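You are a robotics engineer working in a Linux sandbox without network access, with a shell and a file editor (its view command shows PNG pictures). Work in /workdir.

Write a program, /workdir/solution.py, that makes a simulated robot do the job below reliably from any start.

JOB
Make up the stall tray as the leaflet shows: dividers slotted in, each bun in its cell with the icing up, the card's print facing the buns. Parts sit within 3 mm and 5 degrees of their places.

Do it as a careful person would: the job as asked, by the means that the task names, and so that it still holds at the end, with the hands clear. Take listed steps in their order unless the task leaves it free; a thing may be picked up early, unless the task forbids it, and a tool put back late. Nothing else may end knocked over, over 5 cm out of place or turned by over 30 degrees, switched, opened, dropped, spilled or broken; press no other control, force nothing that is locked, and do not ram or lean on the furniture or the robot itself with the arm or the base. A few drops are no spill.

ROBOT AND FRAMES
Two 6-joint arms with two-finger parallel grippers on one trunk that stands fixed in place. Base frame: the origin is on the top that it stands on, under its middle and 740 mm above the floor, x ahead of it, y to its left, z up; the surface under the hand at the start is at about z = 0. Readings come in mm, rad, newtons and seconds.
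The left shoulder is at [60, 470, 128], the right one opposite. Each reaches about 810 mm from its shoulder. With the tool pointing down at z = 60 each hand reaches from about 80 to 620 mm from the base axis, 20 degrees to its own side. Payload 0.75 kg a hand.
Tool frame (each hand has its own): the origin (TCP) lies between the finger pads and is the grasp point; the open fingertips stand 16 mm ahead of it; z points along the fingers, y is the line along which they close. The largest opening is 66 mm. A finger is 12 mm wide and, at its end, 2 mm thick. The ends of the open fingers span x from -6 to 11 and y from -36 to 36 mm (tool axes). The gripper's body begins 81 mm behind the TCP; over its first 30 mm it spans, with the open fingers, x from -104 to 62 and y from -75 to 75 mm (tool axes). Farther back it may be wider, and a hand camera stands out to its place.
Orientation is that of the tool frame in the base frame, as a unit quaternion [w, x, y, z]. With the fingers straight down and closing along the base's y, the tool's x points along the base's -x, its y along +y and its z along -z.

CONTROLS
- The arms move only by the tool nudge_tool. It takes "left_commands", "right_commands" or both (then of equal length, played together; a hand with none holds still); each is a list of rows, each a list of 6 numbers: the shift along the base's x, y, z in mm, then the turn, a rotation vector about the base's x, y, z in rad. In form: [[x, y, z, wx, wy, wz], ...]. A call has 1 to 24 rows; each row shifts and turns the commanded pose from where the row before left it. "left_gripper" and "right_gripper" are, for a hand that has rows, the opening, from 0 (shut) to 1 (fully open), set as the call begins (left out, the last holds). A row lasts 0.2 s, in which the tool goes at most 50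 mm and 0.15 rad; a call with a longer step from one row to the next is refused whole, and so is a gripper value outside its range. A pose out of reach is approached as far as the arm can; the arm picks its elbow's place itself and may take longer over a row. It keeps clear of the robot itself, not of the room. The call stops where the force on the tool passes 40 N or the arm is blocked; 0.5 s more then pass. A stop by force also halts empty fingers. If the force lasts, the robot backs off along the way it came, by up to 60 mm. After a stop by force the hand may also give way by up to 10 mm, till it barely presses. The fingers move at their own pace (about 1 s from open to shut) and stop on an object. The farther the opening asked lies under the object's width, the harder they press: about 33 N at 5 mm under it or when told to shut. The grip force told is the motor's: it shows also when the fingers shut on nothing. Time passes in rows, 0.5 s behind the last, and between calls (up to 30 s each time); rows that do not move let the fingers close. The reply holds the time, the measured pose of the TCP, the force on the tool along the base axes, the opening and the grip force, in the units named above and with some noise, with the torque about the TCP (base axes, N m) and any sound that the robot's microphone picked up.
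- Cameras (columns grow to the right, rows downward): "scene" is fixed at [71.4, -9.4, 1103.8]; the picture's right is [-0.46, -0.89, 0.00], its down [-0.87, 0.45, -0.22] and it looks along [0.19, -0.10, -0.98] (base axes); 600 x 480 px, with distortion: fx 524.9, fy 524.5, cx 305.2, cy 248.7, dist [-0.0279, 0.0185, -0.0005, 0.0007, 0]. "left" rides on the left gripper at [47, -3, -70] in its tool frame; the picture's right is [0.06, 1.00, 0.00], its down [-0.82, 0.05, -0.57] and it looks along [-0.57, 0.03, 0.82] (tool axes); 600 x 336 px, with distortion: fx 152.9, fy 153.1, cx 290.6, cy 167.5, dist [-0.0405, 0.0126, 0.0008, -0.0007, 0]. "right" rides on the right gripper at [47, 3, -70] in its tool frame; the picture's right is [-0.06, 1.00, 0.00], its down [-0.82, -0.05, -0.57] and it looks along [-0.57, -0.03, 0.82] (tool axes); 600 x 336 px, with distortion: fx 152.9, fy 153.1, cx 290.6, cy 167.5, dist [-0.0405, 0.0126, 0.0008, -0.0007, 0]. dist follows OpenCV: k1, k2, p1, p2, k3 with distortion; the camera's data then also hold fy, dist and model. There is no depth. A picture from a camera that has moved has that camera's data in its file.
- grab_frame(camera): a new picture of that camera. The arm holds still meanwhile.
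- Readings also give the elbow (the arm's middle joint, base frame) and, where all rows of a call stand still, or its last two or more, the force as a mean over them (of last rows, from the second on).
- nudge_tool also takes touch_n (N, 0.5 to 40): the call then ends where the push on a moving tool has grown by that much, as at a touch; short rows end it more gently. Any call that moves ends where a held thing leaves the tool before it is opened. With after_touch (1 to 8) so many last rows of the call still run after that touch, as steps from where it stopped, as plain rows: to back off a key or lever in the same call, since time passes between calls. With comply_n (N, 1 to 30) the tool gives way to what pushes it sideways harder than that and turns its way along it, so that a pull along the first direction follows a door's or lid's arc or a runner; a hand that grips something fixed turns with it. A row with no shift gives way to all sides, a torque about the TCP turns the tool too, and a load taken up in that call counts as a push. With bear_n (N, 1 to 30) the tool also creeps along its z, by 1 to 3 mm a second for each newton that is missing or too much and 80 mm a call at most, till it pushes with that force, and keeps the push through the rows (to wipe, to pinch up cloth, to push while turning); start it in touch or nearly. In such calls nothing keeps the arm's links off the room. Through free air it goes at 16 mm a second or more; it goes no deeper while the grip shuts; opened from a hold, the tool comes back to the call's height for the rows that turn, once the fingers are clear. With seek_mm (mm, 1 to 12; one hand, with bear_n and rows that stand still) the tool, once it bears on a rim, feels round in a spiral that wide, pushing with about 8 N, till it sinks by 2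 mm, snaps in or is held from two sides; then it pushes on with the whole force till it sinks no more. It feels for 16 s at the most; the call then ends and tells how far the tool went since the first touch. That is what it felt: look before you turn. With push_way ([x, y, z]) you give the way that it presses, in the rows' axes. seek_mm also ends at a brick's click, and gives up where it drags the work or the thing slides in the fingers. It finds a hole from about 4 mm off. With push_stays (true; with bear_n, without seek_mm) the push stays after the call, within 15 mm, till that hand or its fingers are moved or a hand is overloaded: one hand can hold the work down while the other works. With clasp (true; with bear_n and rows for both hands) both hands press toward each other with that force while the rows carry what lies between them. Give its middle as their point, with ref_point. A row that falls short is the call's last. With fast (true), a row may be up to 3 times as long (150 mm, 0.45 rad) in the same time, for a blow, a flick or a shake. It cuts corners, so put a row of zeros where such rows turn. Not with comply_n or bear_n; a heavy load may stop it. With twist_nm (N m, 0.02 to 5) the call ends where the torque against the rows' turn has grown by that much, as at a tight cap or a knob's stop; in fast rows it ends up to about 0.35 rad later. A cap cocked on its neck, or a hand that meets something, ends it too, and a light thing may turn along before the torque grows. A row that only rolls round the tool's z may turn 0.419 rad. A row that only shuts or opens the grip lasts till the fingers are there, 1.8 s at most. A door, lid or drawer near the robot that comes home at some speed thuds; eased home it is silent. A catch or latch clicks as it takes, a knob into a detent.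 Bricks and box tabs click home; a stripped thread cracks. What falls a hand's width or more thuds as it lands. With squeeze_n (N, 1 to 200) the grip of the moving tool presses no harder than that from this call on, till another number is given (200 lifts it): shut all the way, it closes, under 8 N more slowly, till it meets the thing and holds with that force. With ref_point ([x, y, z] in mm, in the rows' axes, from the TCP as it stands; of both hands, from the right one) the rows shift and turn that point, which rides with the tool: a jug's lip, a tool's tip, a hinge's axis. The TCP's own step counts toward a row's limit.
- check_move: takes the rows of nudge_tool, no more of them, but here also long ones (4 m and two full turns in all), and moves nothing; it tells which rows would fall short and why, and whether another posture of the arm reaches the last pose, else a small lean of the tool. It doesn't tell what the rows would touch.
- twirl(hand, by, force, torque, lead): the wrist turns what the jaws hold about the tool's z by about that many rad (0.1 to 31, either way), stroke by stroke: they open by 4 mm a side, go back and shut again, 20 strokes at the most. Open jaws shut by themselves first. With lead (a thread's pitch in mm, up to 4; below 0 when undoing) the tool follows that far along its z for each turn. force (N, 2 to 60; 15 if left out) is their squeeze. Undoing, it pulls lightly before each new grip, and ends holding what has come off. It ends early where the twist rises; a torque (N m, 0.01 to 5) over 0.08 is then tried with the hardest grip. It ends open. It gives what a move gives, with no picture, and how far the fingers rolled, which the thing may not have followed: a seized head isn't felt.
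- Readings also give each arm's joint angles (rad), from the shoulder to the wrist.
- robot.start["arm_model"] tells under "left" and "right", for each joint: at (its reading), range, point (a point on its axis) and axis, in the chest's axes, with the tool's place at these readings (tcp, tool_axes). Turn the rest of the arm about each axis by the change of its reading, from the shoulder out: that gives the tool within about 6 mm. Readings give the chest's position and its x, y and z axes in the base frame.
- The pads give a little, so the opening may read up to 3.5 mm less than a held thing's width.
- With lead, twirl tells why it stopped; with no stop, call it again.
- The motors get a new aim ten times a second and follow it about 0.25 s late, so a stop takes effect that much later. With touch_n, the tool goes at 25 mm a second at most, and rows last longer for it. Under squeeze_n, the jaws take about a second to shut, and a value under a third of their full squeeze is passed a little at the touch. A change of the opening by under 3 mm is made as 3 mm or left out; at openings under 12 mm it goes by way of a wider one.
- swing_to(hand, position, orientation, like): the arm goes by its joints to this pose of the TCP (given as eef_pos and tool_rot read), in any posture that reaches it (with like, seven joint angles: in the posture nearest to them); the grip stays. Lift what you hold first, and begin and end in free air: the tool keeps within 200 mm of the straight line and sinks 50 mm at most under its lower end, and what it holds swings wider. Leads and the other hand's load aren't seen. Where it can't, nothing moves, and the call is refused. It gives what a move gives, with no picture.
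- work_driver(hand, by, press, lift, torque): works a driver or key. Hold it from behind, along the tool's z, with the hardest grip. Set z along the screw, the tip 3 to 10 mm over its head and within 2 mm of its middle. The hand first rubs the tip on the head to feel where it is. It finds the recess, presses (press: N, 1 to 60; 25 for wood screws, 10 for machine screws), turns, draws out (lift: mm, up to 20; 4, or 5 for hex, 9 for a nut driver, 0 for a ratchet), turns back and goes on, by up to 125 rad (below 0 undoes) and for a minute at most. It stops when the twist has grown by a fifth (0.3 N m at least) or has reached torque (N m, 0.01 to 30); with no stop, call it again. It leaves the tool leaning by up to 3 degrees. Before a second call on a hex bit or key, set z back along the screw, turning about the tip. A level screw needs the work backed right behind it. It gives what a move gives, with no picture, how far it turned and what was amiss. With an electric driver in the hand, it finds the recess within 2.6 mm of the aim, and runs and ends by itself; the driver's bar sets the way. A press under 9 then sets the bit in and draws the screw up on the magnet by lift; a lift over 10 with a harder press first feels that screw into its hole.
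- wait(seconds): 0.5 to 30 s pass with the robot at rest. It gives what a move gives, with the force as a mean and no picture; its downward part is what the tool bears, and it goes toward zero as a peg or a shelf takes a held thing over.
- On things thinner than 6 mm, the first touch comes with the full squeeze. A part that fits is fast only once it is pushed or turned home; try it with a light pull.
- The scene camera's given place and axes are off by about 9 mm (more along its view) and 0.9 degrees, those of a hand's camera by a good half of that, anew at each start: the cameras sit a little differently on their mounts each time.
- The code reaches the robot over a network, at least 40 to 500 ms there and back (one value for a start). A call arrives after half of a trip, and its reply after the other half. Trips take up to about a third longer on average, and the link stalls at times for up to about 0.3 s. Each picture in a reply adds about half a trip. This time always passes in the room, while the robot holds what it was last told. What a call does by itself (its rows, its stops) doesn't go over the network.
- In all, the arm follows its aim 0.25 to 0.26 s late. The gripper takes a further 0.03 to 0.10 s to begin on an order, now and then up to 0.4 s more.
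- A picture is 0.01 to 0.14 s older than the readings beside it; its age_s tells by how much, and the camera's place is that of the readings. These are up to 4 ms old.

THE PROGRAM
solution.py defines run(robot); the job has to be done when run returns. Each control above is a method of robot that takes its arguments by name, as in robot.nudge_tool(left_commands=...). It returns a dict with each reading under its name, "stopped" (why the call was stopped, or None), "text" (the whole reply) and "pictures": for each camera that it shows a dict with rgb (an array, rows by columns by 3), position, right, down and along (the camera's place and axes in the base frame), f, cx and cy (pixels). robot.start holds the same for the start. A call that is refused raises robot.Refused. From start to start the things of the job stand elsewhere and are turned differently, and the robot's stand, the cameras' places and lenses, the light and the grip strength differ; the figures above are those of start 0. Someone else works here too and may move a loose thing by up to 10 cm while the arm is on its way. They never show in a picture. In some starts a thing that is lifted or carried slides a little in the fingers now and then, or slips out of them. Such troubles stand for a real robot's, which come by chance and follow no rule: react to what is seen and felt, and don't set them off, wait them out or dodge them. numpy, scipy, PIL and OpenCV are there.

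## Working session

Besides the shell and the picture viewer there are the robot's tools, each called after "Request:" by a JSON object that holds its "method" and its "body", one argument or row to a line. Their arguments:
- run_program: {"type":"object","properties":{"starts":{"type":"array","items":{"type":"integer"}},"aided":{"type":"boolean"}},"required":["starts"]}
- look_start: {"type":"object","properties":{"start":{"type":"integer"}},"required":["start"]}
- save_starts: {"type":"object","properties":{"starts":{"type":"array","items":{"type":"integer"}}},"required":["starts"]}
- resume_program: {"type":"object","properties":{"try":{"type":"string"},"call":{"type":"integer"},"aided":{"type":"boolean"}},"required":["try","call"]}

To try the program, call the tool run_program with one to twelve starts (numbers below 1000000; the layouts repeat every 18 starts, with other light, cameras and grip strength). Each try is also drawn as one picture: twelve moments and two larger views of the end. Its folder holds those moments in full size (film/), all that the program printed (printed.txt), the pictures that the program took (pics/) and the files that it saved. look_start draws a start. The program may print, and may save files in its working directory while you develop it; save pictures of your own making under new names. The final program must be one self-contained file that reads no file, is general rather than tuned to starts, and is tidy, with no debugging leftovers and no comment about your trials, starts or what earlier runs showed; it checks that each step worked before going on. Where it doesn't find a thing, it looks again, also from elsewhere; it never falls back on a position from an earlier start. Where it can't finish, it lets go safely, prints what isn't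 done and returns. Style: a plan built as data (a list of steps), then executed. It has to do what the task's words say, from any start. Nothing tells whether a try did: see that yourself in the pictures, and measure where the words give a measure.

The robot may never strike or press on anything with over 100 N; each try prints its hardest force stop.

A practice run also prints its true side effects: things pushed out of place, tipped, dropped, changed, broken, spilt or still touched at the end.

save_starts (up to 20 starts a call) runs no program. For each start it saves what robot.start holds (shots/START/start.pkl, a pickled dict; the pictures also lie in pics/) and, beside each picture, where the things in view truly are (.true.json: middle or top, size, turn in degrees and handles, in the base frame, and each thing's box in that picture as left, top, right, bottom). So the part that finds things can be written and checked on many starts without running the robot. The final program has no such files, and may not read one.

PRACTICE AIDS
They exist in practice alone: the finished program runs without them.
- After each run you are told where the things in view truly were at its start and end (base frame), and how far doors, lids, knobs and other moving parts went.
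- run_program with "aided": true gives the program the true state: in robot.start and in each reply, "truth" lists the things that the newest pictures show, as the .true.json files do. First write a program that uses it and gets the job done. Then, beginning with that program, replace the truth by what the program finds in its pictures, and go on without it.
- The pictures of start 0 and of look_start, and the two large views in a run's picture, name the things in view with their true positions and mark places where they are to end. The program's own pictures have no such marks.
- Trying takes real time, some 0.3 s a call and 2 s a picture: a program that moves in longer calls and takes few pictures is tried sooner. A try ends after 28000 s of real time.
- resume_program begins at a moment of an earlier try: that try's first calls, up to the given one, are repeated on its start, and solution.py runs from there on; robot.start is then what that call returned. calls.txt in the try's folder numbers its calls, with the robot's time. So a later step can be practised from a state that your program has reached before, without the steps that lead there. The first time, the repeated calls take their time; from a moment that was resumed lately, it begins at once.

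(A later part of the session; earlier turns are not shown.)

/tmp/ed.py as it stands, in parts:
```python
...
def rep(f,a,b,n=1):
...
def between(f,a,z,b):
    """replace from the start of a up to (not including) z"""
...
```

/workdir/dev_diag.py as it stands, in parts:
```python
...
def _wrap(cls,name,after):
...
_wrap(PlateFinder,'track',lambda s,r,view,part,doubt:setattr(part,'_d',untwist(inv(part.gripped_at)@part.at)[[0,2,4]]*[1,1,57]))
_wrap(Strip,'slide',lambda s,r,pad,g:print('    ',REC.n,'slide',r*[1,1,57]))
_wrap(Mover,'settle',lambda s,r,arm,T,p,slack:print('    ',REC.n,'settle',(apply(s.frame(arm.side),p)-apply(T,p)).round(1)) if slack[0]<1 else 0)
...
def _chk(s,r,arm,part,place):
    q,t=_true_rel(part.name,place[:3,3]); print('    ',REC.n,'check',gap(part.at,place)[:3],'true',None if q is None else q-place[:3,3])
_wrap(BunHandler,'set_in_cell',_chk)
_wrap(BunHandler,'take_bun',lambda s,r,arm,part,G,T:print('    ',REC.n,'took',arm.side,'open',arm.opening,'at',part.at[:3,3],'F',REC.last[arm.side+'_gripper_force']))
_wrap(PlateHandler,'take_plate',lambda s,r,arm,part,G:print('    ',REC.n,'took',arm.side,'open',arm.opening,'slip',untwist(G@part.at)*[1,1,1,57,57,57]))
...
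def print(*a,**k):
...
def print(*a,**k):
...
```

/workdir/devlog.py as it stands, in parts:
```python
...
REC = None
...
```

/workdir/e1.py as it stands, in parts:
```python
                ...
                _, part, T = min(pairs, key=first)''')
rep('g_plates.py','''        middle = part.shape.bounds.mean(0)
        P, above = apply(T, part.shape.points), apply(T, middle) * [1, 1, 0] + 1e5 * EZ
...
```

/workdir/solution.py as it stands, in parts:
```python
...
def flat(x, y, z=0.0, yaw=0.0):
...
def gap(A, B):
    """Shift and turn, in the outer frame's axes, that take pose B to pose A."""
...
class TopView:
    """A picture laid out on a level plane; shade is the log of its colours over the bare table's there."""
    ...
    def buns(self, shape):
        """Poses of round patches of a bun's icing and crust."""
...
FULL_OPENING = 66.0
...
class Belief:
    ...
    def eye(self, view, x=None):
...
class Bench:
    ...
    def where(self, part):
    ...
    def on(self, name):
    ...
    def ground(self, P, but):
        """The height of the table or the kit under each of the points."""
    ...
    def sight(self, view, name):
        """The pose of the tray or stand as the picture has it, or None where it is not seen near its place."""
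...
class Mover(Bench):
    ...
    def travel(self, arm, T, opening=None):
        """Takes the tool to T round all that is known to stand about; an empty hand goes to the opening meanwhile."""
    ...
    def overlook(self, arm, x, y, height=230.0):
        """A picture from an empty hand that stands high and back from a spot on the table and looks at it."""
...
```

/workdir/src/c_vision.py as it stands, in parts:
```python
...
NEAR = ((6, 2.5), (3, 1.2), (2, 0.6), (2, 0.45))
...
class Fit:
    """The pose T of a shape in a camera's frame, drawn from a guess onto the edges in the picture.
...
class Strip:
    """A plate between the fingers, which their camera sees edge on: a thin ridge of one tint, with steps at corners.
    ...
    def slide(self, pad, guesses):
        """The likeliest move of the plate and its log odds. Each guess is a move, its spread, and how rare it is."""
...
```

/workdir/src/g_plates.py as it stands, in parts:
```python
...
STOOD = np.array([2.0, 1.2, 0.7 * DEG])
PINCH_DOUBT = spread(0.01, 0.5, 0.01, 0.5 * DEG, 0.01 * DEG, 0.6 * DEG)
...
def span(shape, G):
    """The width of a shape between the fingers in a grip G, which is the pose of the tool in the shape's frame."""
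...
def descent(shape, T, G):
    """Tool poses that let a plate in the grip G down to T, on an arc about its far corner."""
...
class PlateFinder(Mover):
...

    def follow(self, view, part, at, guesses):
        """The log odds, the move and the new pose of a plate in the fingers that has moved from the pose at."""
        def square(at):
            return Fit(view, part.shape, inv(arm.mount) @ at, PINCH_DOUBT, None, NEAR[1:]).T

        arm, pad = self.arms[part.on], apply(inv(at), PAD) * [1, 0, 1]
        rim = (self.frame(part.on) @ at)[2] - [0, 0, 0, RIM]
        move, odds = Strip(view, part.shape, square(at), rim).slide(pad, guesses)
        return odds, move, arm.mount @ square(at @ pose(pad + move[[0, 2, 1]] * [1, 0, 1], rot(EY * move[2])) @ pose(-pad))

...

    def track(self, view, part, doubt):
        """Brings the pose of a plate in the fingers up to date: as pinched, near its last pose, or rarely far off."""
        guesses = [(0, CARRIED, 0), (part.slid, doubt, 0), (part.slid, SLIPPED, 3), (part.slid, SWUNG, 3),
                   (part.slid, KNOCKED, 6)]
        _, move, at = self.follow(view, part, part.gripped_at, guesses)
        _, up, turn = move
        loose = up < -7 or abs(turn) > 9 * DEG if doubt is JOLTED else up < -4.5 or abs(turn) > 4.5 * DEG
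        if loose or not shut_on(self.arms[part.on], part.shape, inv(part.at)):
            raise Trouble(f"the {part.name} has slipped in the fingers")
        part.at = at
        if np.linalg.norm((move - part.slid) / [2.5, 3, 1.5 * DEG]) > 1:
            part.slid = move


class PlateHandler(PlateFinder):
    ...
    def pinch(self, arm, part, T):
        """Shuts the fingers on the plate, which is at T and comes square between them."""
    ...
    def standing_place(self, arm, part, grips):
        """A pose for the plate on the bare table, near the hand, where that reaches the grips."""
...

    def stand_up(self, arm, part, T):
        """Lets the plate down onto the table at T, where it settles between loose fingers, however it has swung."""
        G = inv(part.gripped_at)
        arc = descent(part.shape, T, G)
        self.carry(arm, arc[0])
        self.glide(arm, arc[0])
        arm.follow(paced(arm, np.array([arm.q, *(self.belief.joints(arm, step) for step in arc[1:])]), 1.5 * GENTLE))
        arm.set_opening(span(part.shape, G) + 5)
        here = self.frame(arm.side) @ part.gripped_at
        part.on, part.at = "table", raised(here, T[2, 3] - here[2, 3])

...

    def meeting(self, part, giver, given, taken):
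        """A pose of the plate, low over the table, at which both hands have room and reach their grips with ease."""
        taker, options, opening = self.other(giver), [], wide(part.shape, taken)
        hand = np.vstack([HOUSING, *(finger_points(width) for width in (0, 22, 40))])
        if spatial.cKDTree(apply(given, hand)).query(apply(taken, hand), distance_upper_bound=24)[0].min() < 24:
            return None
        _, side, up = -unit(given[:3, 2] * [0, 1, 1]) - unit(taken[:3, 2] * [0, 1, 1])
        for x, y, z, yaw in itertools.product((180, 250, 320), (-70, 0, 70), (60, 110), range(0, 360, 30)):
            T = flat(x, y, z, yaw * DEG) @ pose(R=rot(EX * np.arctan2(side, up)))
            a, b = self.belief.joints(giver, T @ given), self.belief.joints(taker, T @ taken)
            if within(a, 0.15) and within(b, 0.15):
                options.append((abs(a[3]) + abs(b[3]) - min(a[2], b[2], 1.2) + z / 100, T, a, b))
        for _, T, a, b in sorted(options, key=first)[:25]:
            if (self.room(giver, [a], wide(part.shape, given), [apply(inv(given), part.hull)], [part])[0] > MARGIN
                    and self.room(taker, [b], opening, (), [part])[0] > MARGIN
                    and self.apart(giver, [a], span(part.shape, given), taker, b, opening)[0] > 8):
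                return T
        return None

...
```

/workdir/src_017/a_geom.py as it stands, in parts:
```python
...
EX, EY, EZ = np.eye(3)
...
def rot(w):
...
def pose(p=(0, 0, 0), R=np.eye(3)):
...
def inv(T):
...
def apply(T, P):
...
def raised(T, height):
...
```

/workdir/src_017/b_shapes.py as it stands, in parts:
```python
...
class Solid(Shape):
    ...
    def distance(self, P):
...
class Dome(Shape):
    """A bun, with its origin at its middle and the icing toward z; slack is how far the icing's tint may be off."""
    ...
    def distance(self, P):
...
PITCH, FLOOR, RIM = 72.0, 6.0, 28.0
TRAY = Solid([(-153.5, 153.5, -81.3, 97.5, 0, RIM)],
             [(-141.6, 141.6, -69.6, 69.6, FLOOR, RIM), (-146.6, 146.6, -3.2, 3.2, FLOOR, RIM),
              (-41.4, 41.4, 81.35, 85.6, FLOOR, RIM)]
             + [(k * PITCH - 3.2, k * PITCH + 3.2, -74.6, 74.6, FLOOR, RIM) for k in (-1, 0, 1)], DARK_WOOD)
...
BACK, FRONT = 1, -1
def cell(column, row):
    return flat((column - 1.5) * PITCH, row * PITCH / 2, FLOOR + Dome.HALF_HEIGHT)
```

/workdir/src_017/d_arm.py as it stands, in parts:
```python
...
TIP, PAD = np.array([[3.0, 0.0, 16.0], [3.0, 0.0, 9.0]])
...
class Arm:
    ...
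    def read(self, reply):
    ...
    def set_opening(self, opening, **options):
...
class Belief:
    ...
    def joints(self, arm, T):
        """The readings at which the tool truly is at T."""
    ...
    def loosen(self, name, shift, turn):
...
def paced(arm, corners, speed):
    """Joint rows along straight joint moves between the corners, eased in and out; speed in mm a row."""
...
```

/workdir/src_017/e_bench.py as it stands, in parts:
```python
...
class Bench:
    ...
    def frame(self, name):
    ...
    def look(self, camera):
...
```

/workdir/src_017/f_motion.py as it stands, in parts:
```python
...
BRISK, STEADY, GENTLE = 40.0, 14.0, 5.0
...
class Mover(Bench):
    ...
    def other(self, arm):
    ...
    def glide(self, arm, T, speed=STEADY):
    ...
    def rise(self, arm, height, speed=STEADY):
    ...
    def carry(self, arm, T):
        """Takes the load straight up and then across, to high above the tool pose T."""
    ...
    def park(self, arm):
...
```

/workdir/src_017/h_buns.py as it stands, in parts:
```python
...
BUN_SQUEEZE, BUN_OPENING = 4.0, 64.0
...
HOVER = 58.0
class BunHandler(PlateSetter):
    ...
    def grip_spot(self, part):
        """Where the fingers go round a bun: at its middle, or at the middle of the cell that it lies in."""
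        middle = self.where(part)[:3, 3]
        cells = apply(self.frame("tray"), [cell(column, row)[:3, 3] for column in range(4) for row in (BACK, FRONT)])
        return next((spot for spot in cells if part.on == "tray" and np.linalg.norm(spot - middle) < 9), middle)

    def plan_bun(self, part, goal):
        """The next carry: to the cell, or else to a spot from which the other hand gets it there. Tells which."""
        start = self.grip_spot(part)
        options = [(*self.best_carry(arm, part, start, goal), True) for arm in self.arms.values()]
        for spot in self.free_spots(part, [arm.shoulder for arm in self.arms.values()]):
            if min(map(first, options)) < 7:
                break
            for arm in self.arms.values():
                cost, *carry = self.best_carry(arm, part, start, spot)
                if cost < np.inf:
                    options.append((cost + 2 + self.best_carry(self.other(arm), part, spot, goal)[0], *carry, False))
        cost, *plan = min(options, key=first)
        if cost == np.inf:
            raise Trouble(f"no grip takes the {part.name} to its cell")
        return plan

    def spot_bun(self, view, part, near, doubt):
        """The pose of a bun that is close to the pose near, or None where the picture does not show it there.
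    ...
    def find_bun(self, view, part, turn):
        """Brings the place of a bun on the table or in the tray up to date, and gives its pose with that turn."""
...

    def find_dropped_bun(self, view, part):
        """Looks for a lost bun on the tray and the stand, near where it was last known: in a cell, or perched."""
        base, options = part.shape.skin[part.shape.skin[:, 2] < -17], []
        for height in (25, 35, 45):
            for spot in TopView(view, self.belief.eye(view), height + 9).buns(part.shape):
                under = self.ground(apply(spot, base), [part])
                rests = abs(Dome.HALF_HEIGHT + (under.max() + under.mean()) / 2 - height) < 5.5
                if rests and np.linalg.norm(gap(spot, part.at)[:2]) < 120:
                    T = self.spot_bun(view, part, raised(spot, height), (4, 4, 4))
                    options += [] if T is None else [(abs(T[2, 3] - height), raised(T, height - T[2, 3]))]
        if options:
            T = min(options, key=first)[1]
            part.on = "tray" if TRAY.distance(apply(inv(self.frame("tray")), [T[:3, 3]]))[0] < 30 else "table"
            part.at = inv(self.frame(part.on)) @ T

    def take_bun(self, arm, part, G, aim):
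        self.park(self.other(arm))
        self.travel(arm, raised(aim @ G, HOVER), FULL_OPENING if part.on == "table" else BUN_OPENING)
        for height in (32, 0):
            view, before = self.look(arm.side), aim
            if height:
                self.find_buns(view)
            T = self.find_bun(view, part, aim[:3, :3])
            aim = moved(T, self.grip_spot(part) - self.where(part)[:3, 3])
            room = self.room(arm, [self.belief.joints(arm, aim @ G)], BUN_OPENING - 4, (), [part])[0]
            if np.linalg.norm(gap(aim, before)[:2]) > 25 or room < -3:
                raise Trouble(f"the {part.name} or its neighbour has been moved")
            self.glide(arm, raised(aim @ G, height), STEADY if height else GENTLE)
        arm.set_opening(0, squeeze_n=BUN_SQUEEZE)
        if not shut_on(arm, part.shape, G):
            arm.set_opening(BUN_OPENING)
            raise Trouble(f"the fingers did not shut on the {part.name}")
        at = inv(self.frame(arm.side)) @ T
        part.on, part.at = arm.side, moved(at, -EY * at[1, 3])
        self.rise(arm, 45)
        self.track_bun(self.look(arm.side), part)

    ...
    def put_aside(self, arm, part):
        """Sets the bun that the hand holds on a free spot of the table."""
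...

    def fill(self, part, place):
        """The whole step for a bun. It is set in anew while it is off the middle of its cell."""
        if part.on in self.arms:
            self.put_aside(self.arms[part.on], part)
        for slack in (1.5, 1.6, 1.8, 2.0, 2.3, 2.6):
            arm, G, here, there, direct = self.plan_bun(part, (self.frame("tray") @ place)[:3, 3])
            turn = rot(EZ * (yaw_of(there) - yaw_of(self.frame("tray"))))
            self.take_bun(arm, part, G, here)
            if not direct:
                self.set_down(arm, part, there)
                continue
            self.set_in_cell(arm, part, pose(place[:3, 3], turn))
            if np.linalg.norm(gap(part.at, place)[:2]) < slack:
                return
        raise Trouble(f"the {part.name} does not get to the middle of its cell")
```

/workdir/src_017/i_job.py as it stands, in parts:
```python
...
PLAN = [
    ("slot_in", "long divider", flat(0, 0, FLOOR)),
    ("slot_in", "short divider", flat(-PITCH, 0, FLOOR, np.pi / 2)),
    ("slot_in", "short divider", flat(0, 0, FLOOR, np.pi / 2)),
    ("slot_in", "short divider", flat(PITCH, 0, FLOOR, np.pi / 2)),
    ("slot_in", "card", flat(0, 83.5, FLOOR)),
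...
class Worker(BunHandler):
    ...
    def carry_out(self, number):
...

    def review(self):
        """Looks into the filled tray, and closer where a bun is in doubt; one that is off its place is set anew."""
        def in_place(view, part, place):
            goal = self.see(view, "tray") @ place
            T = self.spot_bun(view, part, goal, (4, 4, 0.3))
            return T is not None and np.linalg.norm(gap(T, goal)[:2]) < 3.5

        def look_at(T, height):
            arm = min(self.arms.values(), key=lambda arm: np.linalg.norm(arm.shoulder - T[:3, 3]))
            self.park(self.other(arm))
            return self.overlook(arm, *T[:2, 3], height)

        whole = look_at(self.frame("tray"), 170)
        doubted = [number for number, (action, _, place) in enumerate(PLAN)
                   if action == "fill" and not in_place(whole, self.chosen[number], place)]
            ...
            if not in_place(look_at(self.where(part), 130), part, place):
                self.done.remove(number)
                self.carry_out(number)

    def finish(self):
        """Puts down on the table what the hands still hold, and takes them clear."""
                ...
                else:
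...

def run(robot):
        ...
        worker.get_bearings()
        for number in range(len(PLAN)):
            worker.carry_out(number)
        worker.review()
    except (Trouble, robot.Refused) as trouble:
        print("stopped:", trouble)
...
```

```bash
cd /workdir && cat > e2.py <<'EOF'
from ed import *
between('g_plates.py','    def follow(self, view, part, at, guesses):','    def track(self, view, part, doubt):','''    def slide_from(self, view, part, at, guesses, rim):
        """The log odds, the move and the new pose of a plate in the fingers that has slid from the pose at."""
        def square(at):
            return Fit(view, part.shape, inv(arm.mount) @ at, PINCH_DOUBT, None, NEAR[1:]).T

        arm, pad = self.arms[part.on], apply(inv(at), PAD) * [1, 0, 1]
        strip = Strip(view, part.shape, square(at), (self.frame(part.on) @ at)[2] - [0, 0, 0, rim])
        (along, up, turn), odds = move, _ = strip.slide(pad, guesses)
        return odds, move, arm.mount @ square(at @ pose(pad + (along, 0, up), rot(EY * turn)) @ pose(-pad))

    def gauge(self, view, part):
        """Brings up to date how far along the fingers hold a plate that stands on the table; gives the change."""
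        shifts = np.arange(-16, 17, 4)
        slides = [self.slide_from(view, part, part.at @ pose(shift * EX), [(0, STOOD, 0)], -RIM) for shift in shifts]
        along = max((odds - (shift / 8) ** 2 / 2, shift + move[0]) for shift, (odds, move, _) in zip(shifts, slides))[1]
        part.at = part.gripped_at = part.at @ pose(along * EX)
        return along

''')
rep('g_plates.py','        (along, up, turn), odds = move, _ = strip.slide(pad, guesses)\n        return odds, move, arm.mount @ square(at @ pose(pad + (along, 0, up), rot(EY * turn)) @ pose(-pad))',
'        move, odds = strip.slide(pad, guesses)\n        return odds, move, arm.mount @ square(at @ pose(pad + (move[0], 0, move[1]), rot(EY * move[2])) @ pose(-pad))')
rep('g_plates.py','self.follow(view, part, part.gripped_at, guesses)','self.slide_from(view, part, part.gripped_at, guesses, RIM)')
between('g_plates.py','    def stand_up(self, arm, part, T):','    def meeting(','''    def loosen(self, arm, part, height):
        """Opens the fingers just so far that the plate settles between them, with its origin at that height."""
        arm.set_opening(span(part.shape, inv(part.gripped_at)) + 5)
        here = self.frame(arm.side) @ part.gripped_at
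        part.on, part.at = "table", raised(here, height - here[2, 3])

    def stand_up(self, arm, part, T):
        """Lets the plate down onto the table at T, where it settles between loose fingers, however it has swung."""
        arc = descent(part.shape, T, inv(part.gripped_at))
        self.carry(arm, arc[0])
        self.glide(arm, arc[0])
        arm.follow(paced(arm, np.array([arm.q, *(self.belief.joints(arm, step) for step in arc[1:])]), 1.5 * GENTLE))
        self.loosen(arm, part, T[2, 3])

    def regrip(self, arm, part, G):
        """Changes to the grip G on the table, once more if the plate has moved along meanwhile."""
        self.park(self.other(arm))
        self.stand_up(arm, part, self.standing_place(arm, part, [inv(part.gripped_at), G]))
        for slack in (4, 5, np.inf):
            self.glide(arm, part.at @ G, GENTLE)
            self.pinch(arm, part, part.at)
            if abs(self.gauge(self.look(arm.side), part)) < slack:
                break
            self.loosen(arm, part, 0)
        self.rise(arm, 35, GENTLE)

''')
rep('i_job.py','self.done.remove(number)','self.done.discard(number)')
s=open('dev_diag.py').read()
s=s.replace("_wrap(Strip,'slide',lambda s,r,pad,g:print('    ',REC.n,'slide',r*[1,1,57]))","_wrap(Strip,'slide',lambda s,r,pad,g:print('    ',REC.n,'slide',r[0]*[1,1,57]) if len(g)>1 else 0)\n_wrap(PlateFinder,'gauge',lambda s,r,v,p:print('    ',REC.n,'gauge %.1f'%r))")
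open('dev_diag.py','w').write(s)
EOF
python3 e2.py; grep -l "held thing left" runs/*/printed.txt; grep -c "bun slid" runs/01[2-8]*/diag.txt | grep -v ":0"; grep -h "bun slid" runs/01[2-8]*/diag.txt; grep -B3 -A14 "^DROP 265" runs/018_start26/diag.txt | cut -c1-150; grep "check" runs/018_start2[4678]/diag.txt | cut -c1-150
```

```text
runs/013_start6/printed.txt
runs/015_start1/printed.txt
runs/017_start19/printed.txt
runs/014_start11/diag.txt:1
runs/014_start16/diag.txt:1
runs/018_start24/diag.txt:2
     221 bun slid [-2.57 -2.93  5.3 ]
     158 bun slid [ 0.74  0.24 -6.45]
     365 bun slid [-0.24 -0.62 -8.18]
     684 bun slid [  0.7    0.8  -13.34]
== step 9 chocolate bun table t 593.5 call 254
     256 spot chocolate bun table [ 3.32 -1.16 -0.48]
     258 spot chocolate bun table [-0.05  0.41 -0.41]
DROP 265 chocolate bun from [ 273. -296.   63.] tray [295. -70.  63.] stand [ -33. -539.   63.] -> ([269.0, -302.0, 19.0], 152.0, 0) open 0.7
step 9: let go on purpose @ 265
  == 270 stock chocolate bun table [ 272.81 -296.89   19.  ]
     272 spot chocolate bun table [ 2.1  -1.46 -0.51]
     274 spot chocolate bun table [ 0.11  0.41 -0.38]
     278 took right open 49.5 at [ 4.09 -0.26  7.33] F 3.2
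     280 seen [107.4   36.2   81.92] tilt 0.0 true-seen [ 0.4 -1.5  1.1] tilt 0 []
     282 seen [107.33  35.89  36.81] tilt 0.1 true-seen [ 0.4 -1.2  1.2] tilt 0 []
     283 settle [ 0.3  0.2 -0.1]
     284 seen [107.51  35.93  25.87] tilt 0.1 true-seen [-0.8 -1.3  2.1] tilt 0 []
     284 settle [-0.   0.5 -0.6]
     287 spot chocolate bun tray [-1.07 -0.2  -0.07]
     287 check [ 0.26 -1.06 -0.07] true [-0.25 -1.32 -0.  ]
== step 10 pandan bun table t 660.3 call 287
     289 spot pandan bun table [-0.01  0.05 -0.11]
runs/018_start24/diag.txt:     344 check [-1.63  0.09  0.02] true [-0.19  1.04 -0.  ]
runs/018_start24/diag.txt:     388 check [-0.87 -0.25  0.01] true [-0.67 -0.9  -0.  ]
runs/018_start24/diag.txt:     427 check [-1.24  0.99  0.02] true [-0.16  0.6  -0.  ]
runs/018_start24/diag.txt:     445 check [-0.24  0.43  0.02] true [ 0.81  0.35 -0.  ]
runs/018_start24/diag.txt:     484 check [-0.35  1.    0.02] true [-0.85  1.37 -0.  ]
runs/018_start24/diag.txt:     518 check [-0.2   0.73 -0.04] true [-0.82  0.93 -0.  ]
runs/018_start24/diag.txt:     578 check [-0.12 -0.28  0.  ] true [ 1.07 -0.45 -0.  ]
runs/018_start24/diag.txt:     624 check [-0.11 -0.   -0.04] true [-0.84 -0.41 -0.  ]
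runs/018_start24/diag.txt:     661 check [-0.28  0.16  0.01] true [-0.32  1.09 -0.  ]
runs/018_start24/diag.txt:     704 check [-0.17 -0.05  0.  ] true [-0.53 -0.32 -0.  ]
runs/018_start26/diag.txt:     213 check [-0.03 -0.68  0.02] true [-0.58 -0.65 -0.  ]
runs/018_start26/diag.txt:     233 check [-0.64 -0.6  -0.01] true [-0.52  0.13 -0.  ]
runs/018_start26/diag.txt:     254 check [-0.27  1.18  0.04] true [-0.41 -0.1  -0.  ]
runs/018_start26/diag.txt:     287 check [ 0.26 -1.06 -0.07] true [-0.25 -1.32 -0.  ]
runs/018_start26/diag.txt:     328 check [-0.66  0.63  0.03] true [-0.91  1.24 -0.  ]
runs/018_start26/diag.txt:     363 check [ 1.09 -0.59  0.03] true [ 0.3  -0.93 -0.  ]
runs/018_start26/diag.txt:     402 check [-0.47 -0.28  0.01] true [-0.53 -2.21 -0.  ]
runs/018_start27/diag.txt:     236 check [-1.03  1.56  0.03] true [-0.59  2.36  0.  ]
runs/018_start27/diag.txt:     258 check [0.52 0.55 0.03] true [0.09 0.23 0.  ]
runs/018_start27/diag.txt:     298 check [0.16 1.55 0.02] true [1.08 0.82 0.  ]
runs/018_start27/diag.txt:     317 check [-0.8   0.62  0.02] true [-1.21 -0.84  0.  ]
runs/018_start27/diag.txt:     345 check [1.   1.09 0.03] true [0.92 0.58 0.  ]
runs/018_start27/diag.txt:     365 check [ 0.89  0.63 -0.06] true [0.93 1.32 0.  ]
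runs/018_start27/diag.txt:     453 check [-1.4  -0.05 -0.04] true [-0.31  0.14  0.  ]
runs/018_start27/diag.txt:     493 check [-0.54  1.17  0.02] true [-0.31  0.89  0.  ]
runs/018_start27/diag.txt:     530 check [-0.3   0.67  0.02] true [-0.46  0.64  0.  ]
runs/018_start28/diag.txt:     311 check [0.48 0.66 0.03] true [0.65 0.29 0.  ]
runs/018_start28/diag.txt:     330 check [1.15 0.33 0.02] true [1.21 0.45 0.  ]
runs/018_start28/diag.txt:     347 check [0.45 0.74 0.02] true [ 0.65 -0.26  0.  ]
runs/018_start28/diag.txt:     387 check [ 1.54  0.73 -0.07] true [1.34 0.89 0.  ]
runs/018_start28/diag.txt:     405 check [ 1.69 -0.31 -0.06] true [ 1.21 -0.1   0.  ]
runs/018_start28/diag.txt:     428 check [ 1.39 -0.49 -0.06] true [0.22 0.02 0.  ]
runs/018_start28/diag.txt:     463 check [0.6  0.23 0.02] true [ 0.81 -0.27  0.  ]
runs/018_start28/diag.txt:     566 check [-0.28  0.16  0.01] true [ 0.38 -0.54  0.  ]
```

```bash
cd /workdir && grep -A14 "^DROP 415" runs/018_start26/diag.txt | cut -c1-150; grep -A14 "^DROP 378" runs/018_start27/diag.txt | cut -c1-150;  grep -A14 "^DROP 418" runs/018_start27/diag.txt | cut -c1-150; grep -A34 "^DROP 477" runs/018_start28/diag.txt | cut -c1-150; grep -B3 -A6 "held thing left" runs/015_start1/diag.txt | cut -c1-200
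```

```text
DROP 415 vanilla bun from [ 314. -111.   82.] tray [107. -37.  82.] stand [  21. -357.   82.] -> ([311.0, -113.0, 25.0], -32.0, 0) open 0.0
step 13: let go on purpose @ 415
     422 spot vanilla bun lost [4.14 4.08 3.22]
  == 422 stock vanilla bun tray [ 319.14 -101.92   25.  ]
step 13: no grip takes the vanilla bun to its cell @ 422
  == 427 stock vanilla bun tray [ 319.14 -101.92   25.  ]
step 13: no grip takes the vanilla bun to its cell @ 427
  == 430 stock vanilla bun tray [ 319.15 -101.92   25.  ]
step 13: no grip takes the vanilla bun to its cell @ 430
  == 433 stock vanilla bun tray [ 319.15 -101.92   25.  ]
step 13: no grip takes the vanilla bun to its cell @ 433
  == 436 stock vanilla bun tray [ 319.15 -101.92   25.  ]
step 13: no grip takes the vanilla bun to its cell @ 436
  == 439 stock vanilla bun tray [ 319.15 -101.92   25.  ]
step 13: no grip takes the vanilla bun to its cell @ 439
DROP 378 pandan bun from [417. -35. 135.] tray [ 10.  59. 135.] stand [  93. -290.  135.] -> ([407.0, -28.0, 50.0], -102.0, 28) open 0.0
step 10: let go on purpose @ 378
     385 spot pandan bun lost [ 1.1  -3.21 -0.99]
  == 385 stock pandan bun tray [412.1  -25.21  45.  ]
step 10: no grip takes the pandan bun to its cell @ 385
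  == 390 stock pandan bun tray [412.11 -25.21  45.  ]
step 10: no grip takes the pandan bun to its cell @ 390
  == 393 stock pandan bun tray [412.11 -25.21  45.  ]
step 10: no grip takes the pandan bun to its cell @ 393
  == 396 stock pandan bun tray [412.11 -25.2   45.  ]
step 10: no grip takes the pandan bun to its cell @ 396
  == 399 stock pandan bun tray [412.12 -25.2   45.  ]
step 10: no grip takes the pandan bun to its cell @ 399
  == 402 stock pandan bun tray [412.12 -25.2   45.  ]
step 10: no grip takes the pandan bun to its cell @ 402
DROP 418 chocolate bun from [314.  -4.  78.] tray [-37. -38.  78.] stand [ -14. -287.   78.] -> ([311.0, -5.0, 25.0], 99.0, 0) open 0.0
step 11: let go on purpose @ 418
     425 spot chocolate bun lost [-2.35  0.31 -0.66]
     425 spot chocolate bun None
     425 spot chocolate bun lost [-0.07  6.15  7.36]
  == 425 stock chocolate bun tray [300.65  53.31  25.  ]
     428 spot chocolate bun None
step 11: the chocolate bun is not where it was @ 428
     435 spot chocolate bun lost [ 0.41 -5.08  3.61]
     435 spot chocolate bun lost [ 3.52 -7.69  9.2 ]
     435 spot chocolate bun None
  == 435 stock chocolate bun tray [318.41  -6.08  25.  ]
     437 spot chocolate bun tray [-5.54  2.11 -0.04]
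     439 spot chocolate bun tray [-0.21  0.29 -0.04]
     443 took left open 49.9 at [ 1.8  -0.18  8.93] F 1.8
DROP 477 chocolate bun from [ 368. -115.   85.] tray [-20. -30.  85.] stand [ -45. -297.   85.] -> ([357.0, -90.0, 33.0], 7.0, 88) open 0.0
step 11: let go on purpose @ 477
     484 spot chocolate bun None
     486 spot chocolate bun None
     488 spot chocolate bun None
     492 spot chocolate bun lost [0.69 8.35 7.07]
     492 spot chocolate bun lost [4.21 6.86 6.14]
  == 492 stock chocolate bun tray [ 337.21 -195.14   45.  ]
     494 spot chocolate bun None
step 11: the chocolate bun is not where it was @ 494
     501 spot chocolate bun lost [2.42 0.41 3.49]
     501 spot chocolate bun None
  == 501 stock chocolate bun tray [ 368.42 -180.59   25.  ]
     504 spot chocolate bun None
step 11: the chocolate bun is not where it was @ 504
     512 spot chocolate bun None
     512 spot chocolate bun None
     512 spot chocolate bun None
     514 spot chocolate bun lost [-8.22  2.58 -1.62]
     514 spot chocolate bun None
     514 spot chocolate bun None
  == 514 stock chocolate bun tray [ 357.78 -175.42   25.  ]
step 11: no grip takes the chocolate bun to its cell @ 514
  == 519 stock chocolate bun tray [ 357.78 -175.42   25.  ]
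step 11: no grip takes the chocolate bun to its cell @ 519
  == 522 stock chocolate bun tray [ 357.78 -175.42   25.  ]
step 11: no grip takes the chocolate bun to its cell @ 522
  == 525 stock chocolate bun tray [ 357.78 -175.42   25.  ]
step 11: no grip takes the chocolate bun to its cell @ 525
GAVE UP step 11 did not work
JUDGE False lo0.1 sh0.6 sh1.0/1 sh0.6 ca0.2 st0.7 va1.3 pa0.7 ch0.2 pa0.8 ch14.2/88 st160.5 va160.1
== step 12 strawberry bun table t 1390.5 call 528
step 12: no grip takes the strawberry bun to its cell @ 528
  == 531 stock strawberry bun table [ 561.01 -563.39   19.  ]
step 12: no grip takes the strawberry bun to its cell @ 531
     183 fallen short divider table 0.44 [429.36 -18.46  30.13] yaw 180 up -0.00 []
     185 fallen short divider table 0.47 [430.04 -23.16  29.33] yaw 180 up 0.01 []
     188 took right open 11.9 slip [-0.06 -1.86  0.    0.    0.   -0.01]
  !! call 190 stopped in row 13 (right hand): the held thing left the tool; the commanded pose is now the measured one ["right joints allow a turn about the tool's z of: [3.665, -2.269]", 'heard: thud
step 4: the right arm was stopped: stopped in row 13 (right hand): the held thing left the tool; the commanded pose is now the measured one @ 191
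     198 spot short divider lost 0.00 [ 0. -0.  0. -0.  0. -0.]
     198 fallen short divider lost 0.00 [459.51 848.89  10.97] yaw 88 up 1.00 []
     198 fallen short divider lost 0.00 [447.06 823.53  11.07] yaw 76 up 1.00 []
     198 fallen short divider lost 0.41 [406.43  91.74  38.19] yaw 23 up 0.99 []
     200 spot short divider lost 0.00 [ 0.  0.  0. -0.  0. -0.]
     200 fallen short divider lost 0.00 [403.38 785.87  11.14] yaw 96 up 1.00 []
```

```bash
cd /workdir && for d in runs/014_start* runs/018_start24; do tail -n 16 $d/diag.txt | grep "spot\|JUDGE" | tail -n 10 | awk '{ if ($1=="JUDGE") print; else printf "%s:%s %s %s %s | ", substr($3,1,2), $6,$7,$8,"" }' | cut -c1-330; done
```

```text
va:[ 1.79 -1.77  | pa:[-0.38 1.56 -0.01]  | ch:[ 2.78 -4.62  | pa:[ 1. -0.17  | ch:[-1.99 0.85 0.05]  | st:[-0.17 -2.1 -0.01]  | va:    | ch:[ 1.8 0.69  | va:[-0.08 2.78 -0.02]  | JUDGE False lo1.2 sh1.0 sh1.2 sh0.5/2 ca1.0 st1.7 va0.5 pa2.6 ch1.4 pa0.7 ch3.0 st1.2 va1.5
va:[ 0.58 0.65  | pa:[0.64 0.59 0.  | ch:[ 0.41 -7.3  | pa:[0.16 0.17 0.  | ch:[ 0.02 1.63  | st:[-0.04 1.06 -0.01]  | va:    | ch:[ 0.92 0.1  | va:[ 0.97 2.3  | JUDGE True lo0.4 sh0.3 sh0.4 sh0.4 ca1.3 st0.7 va1.3 pa1.2 ch0.9 pa0.5 ch1.2 st1.2 va0.9
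st:    | va:[ 0.51 -1.91  | pa:[0.81 0.73 0.01]  | ch:[-1.61 0.66 -0.01]  | pa:[-0.03 -1.35 -0.01]  | ch:[0.77 0.4 0.01]  | st:[ 0.2 -0.74  | va:[ 0.47 0.44  | st:[-0.95 -0.7 -0.03]  | JUDGE True lo0.6 sh0.7 sh1.1 sh0.9 ca1.0 st1.7 va1.7 pa0.6 ch0.8 pa0.7 ch1.0 st0.9 va1.7
va:[-0.76 -0.18 -0.01]  | pa:[ 1.35 1.08  | ch:[ 4.07 -3.35  | pa:[-0.49 -1.5 -0.01]  | ch:[-3.09 3.39 -0.04]  | st:[-1.24 0.61 -0.01]  | va:[ 0.63 -2.11  | ch:[-1.82 0.21 -0.04]  | ch:[0.49 0.75 0.02]  | JUDGE True lo0.1 sh1.2 sh0.1 sh0.2 ca0.9 st1.2 va1.3 pa1.4 ch1.3 pa1.5 ch0.6 st0.6 va0.9
va:[ 0.51 -0.53  | pa:[0.11 1.07 0.  | ch:[ 3.1 -10.08  | pa:[-0.13 0.69 0.  | ch:[0.14 0.52 0.  | st:[-0.02 0.34 0.  | va:    | ch:[-2.03 1.18 0.02]  | va:[ 0.77 0.88  | JUDGE True lo0.1 sh0.6 sh1.5 sh1.0 ca1.2 st0.7 va0.4 pa1.1 ch2.2 pa1.2 ch1.4 st1.2 va0.7
st:[ 1.06 -0.28  | va:[ 1.09 -0.14  | pa:[ 0.17 -1.74  | ch:[ 2.51 -4.13  | pa:[-0.06 0.23 0.  | ch:[ 0.46 -2.29  | st:[ 1.06 -2.23  | va:[-1.21 -1.46 0.02]  | ch:[-2.3 0.61 -0.01]  | JUDGE True lo0.4 sh0.6 sh0.4 sh0.4 ca0.4 st0.7 va0.4 pa1.0 ch1.5 pa0.6 ch0.7 st0.3 va1.1
va:[ 0.27 0.18  | pa:[-0.57 0.47 -0.01]  | ch:[ 2.46 -4.27  | pa:[-0.19 0.19 0.  | ch:[ 0.05 -2.1  | st:[-1.43 -0.27 -0.01]  | va:[ -3.4 -10.12  | ch:[-0.25 1.35 -0.04]  | va:[-0.5 2.09 -0.02]  | JUDGE True lo0.3 sh0.6 sh0.3 sh0.5 ca1.5 st1.6 va0.3 pa0.2 ch1.2 pa1.3 ch1.6 st1.4 va1.0
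va:[1.17 0.06 0.02]  | st:[ 1.43 -0.91  | va:[-0.44 -0.44 0.02]  | pa:[ 0.91 -0.9  | ch:[1.66 0.61 0.01]  | pa:[1.19 0.11 0.  | ch:[-1.66 1.6 0.01]  | st:[ 1.18 0.27  | va:[1.06 0.34 0.01]  | JUDGE True lo0.7 sh0.6 sh0.7 sh1.3 ca1.5 st1.0 va0.3 pa1.7 ch1.1 pa1.2 ch1.0 st1.7 va1.8
va:[0.15 0.09 0.  | st:[-0.15 0.55 0.  | va:[-0.64 -0.38 -0.  | pa:[ 0.25 -1.35  | ch:[ 0.42 -0.95  | pa:[ 0.75 0.38  | ch:[1.79 1.23 0.02]  | st:[ 0.01 0.31  | va:[-0.28 0.14 0.01]  | JUDGE False lo1.0 sh1.4 sh0.8/1 sh0.4/1 ca146.5/1 st1.1 va0.9 pa1.1 ch1.1 pa1.2 ch0.9 st0.6 va0.6
```

```bash
cd /workdir && cat > e2.py <<'EOF'
from ed import *
rep('b_shapes.py','''    return flat((column - 1.5) * PITCH, row * PITCH / 2, FLOOR + Dome.HALF_HEIGHT)
''','''    return flat((column - 1.5) * PITCH, row * PITCH / 2, FLOOR + Dome.HALF_HEIGHT)


CELLS = np.array([cell(column, row)[:3, 3] for column in range(4) for row in (BACK, FRONT)])
''')
between('h_buns.py','''        middle = self.where(part)[:3, 3]
        cells =''','    def plan_bun','''        middle, cells = self.where(part)[:3, 3], apply(self.frame("tray"), CELLS)
        return next((spot for spot in cells if part.on == "tray" and np.linalg.norm(spot - middle) < 9), middle)

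''')
between('h_buns.py','    def find_dropped_bun(self, view, part):','    def take_bun(','''    def find_dropped_bun(self, view, part):
        """Looks for a lost bun near where it was last known: in an empty cell, or perched on the tray or stand."""
        base, spots = part.shape.skin[part.shape.skin[:, 2] < -17], list(apply(self.frame("tray"), CELLS))
        for height in (25, 35, 45):
            for spot in TopView(view, self.belief.eye(view), height + 9).buns(part.shape):
                under = self.ground(apply(spot, base), [part])
                if abs(Dome.HALF_HEIGHT + (under.max() + under.mean()) / 2 - height) < 5.5:
                    spots.append(raised(spot, height)[:3, 3])
        known = [self.where(other)[:3, 3] for other in self.on("tray") if isinstance(other.shape, Dome)]
        options = []
        for number, spot in enumerate(spots):
            far = np.linalg.norm((spot - part.at[:3, 3])[:2])
            free = far < 120 and all(np.linalg.norm(spot - other) > 40 for other in known)
            T = self.spot_bun(view, part, pose(spot), (3, 3, 1)) if free else None
            if T is not None and np.linalg.norm(T[:3, 3] - spot) < 10:
                options.append((far + 40 * (number >= len(CELLS)), pose(spot) if number < len(CELLS) else T))
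        if options:
            T = min(options, key=first)[1]
            part.on = "tray" if TRAY.distance(apply(inv(self.frame("tray")), [T[:3, 3]]))[0] < 30 else "table"
            part.at = inv(self.frame(part.on)) @ T

''')
rep('h_buns.py','''        self.park(self.other(arm))
        self.travel(arm, raised(aim @ G, HOVER), FULL_OPENING if part.on == "table" else BUN_OPENING)
''','''        self.park(self.other(arm))
        self.travel(arm, raised(aim @ G, HOVER), FULL_OPENING if part.on == "table" else BUN_OPENING)
''')
rep('h_buns.py','''    def fill(self, part, place):
        """The whole step for a bun. It is set in anew while it is off the middle of its cell."""
        if part.on in self.arms:
            self.put_aside(self.arms[part.on], part)
''','''    def check_bun(self, part, place):
        """Looks straight down at a bun in the tray; tells whether it is in the middle of its cell."""
        arm, G, here, _, _ = self.plan_bun(part, (self.frame("tray") @ place)[:3, 3])
        self.park(self.other(arm))
        self.travel(arm, raised(here @ G, HOVER), BUN_OPENING)
        self.rise(arm, 38 - HOVER)
        self.find_bun(self.look(arm.side), part, here[:3, :3])
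        return np.linalg.norm(gap(part.at, place)[:3]) < 2.3

    def fill(self, part, place):
        """The whole step for a bun. It is set in anew while it is off the middle of its cell."""
        if part.on in self.arms:
            self.put_aside(self.arms[part.on], part)
        elif part.on == "tray" and self.check_bun(part, place):
            return
''')
between('i_job.py','    def review(self):','    def finish(self):','''    def review(self):
        """Looks into the filled tray, and goes through the step again for each bun that is in doubt."""
        middle = self.frame("tray")[:3, 3]
        arm = min(self.arms.values(), key=lambda arm: np.linalg.norm(arm.shoulder - middle))
        self.park(self.other(arm))
        view = self.overlook(arm, *middle[:2], 170)
        tray = self.sight(view, "tray")
        for number, (action, _, place) in enumerate(PLAN):
            if action == "fill":
                T = None if tray is None else self.spot_bun(view, self.chosen[number], tray @ place, (4, 4, 0.3))
                if T is None or np.linalg.norm(gap(T, tray @ place)[:2]) > 2.2:
                    self.done.discard(number)

''')
rep('i_job.py','''        """Looks into the filled tray, and goes through the step again for each bun that is in doubt."""''','''        """Looks into the filled tray, and takes the step for each bun that is in doubt as not yet done."""''')
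rep('i_job.py','''    def finish(self):''','''    def work_through(self):
        for number in range(len(PLAN)):
            if number not in self.done:
                self.carry_out(number)

    def finish(self):''')
rep('i_job.py','''        for number in range(len(PLAN)):
            worker.carry_out(number)
        worker.review()
''','''        worker.work_through()
        worker.review()
        worker.work_through()
''')
s=open('dev_diag.py').read()
s=s.replace("_wrap(BunHandler,'set_in_cell',_chk)","_wrap(BunHandler,'set_in_cell',_chk)\n_wrap(BunHandler,'check_bun',lambda s,r,part,place:(print('    recheck',r),_chk(s,r,0,part,place)))")
open('dev_diag.py','w').write(s)
EOF
python3 e2.py; ./build.sh; python3 names.py | grep -v "unused local"; awk 'length>120' solution.py; ./build.sh dev dev_diag.py
```

```text
2145 solution.py
unused globals {'BUN_HOLD'}
self attrs undefined set()
unused defs set()
2257 solution.py
```

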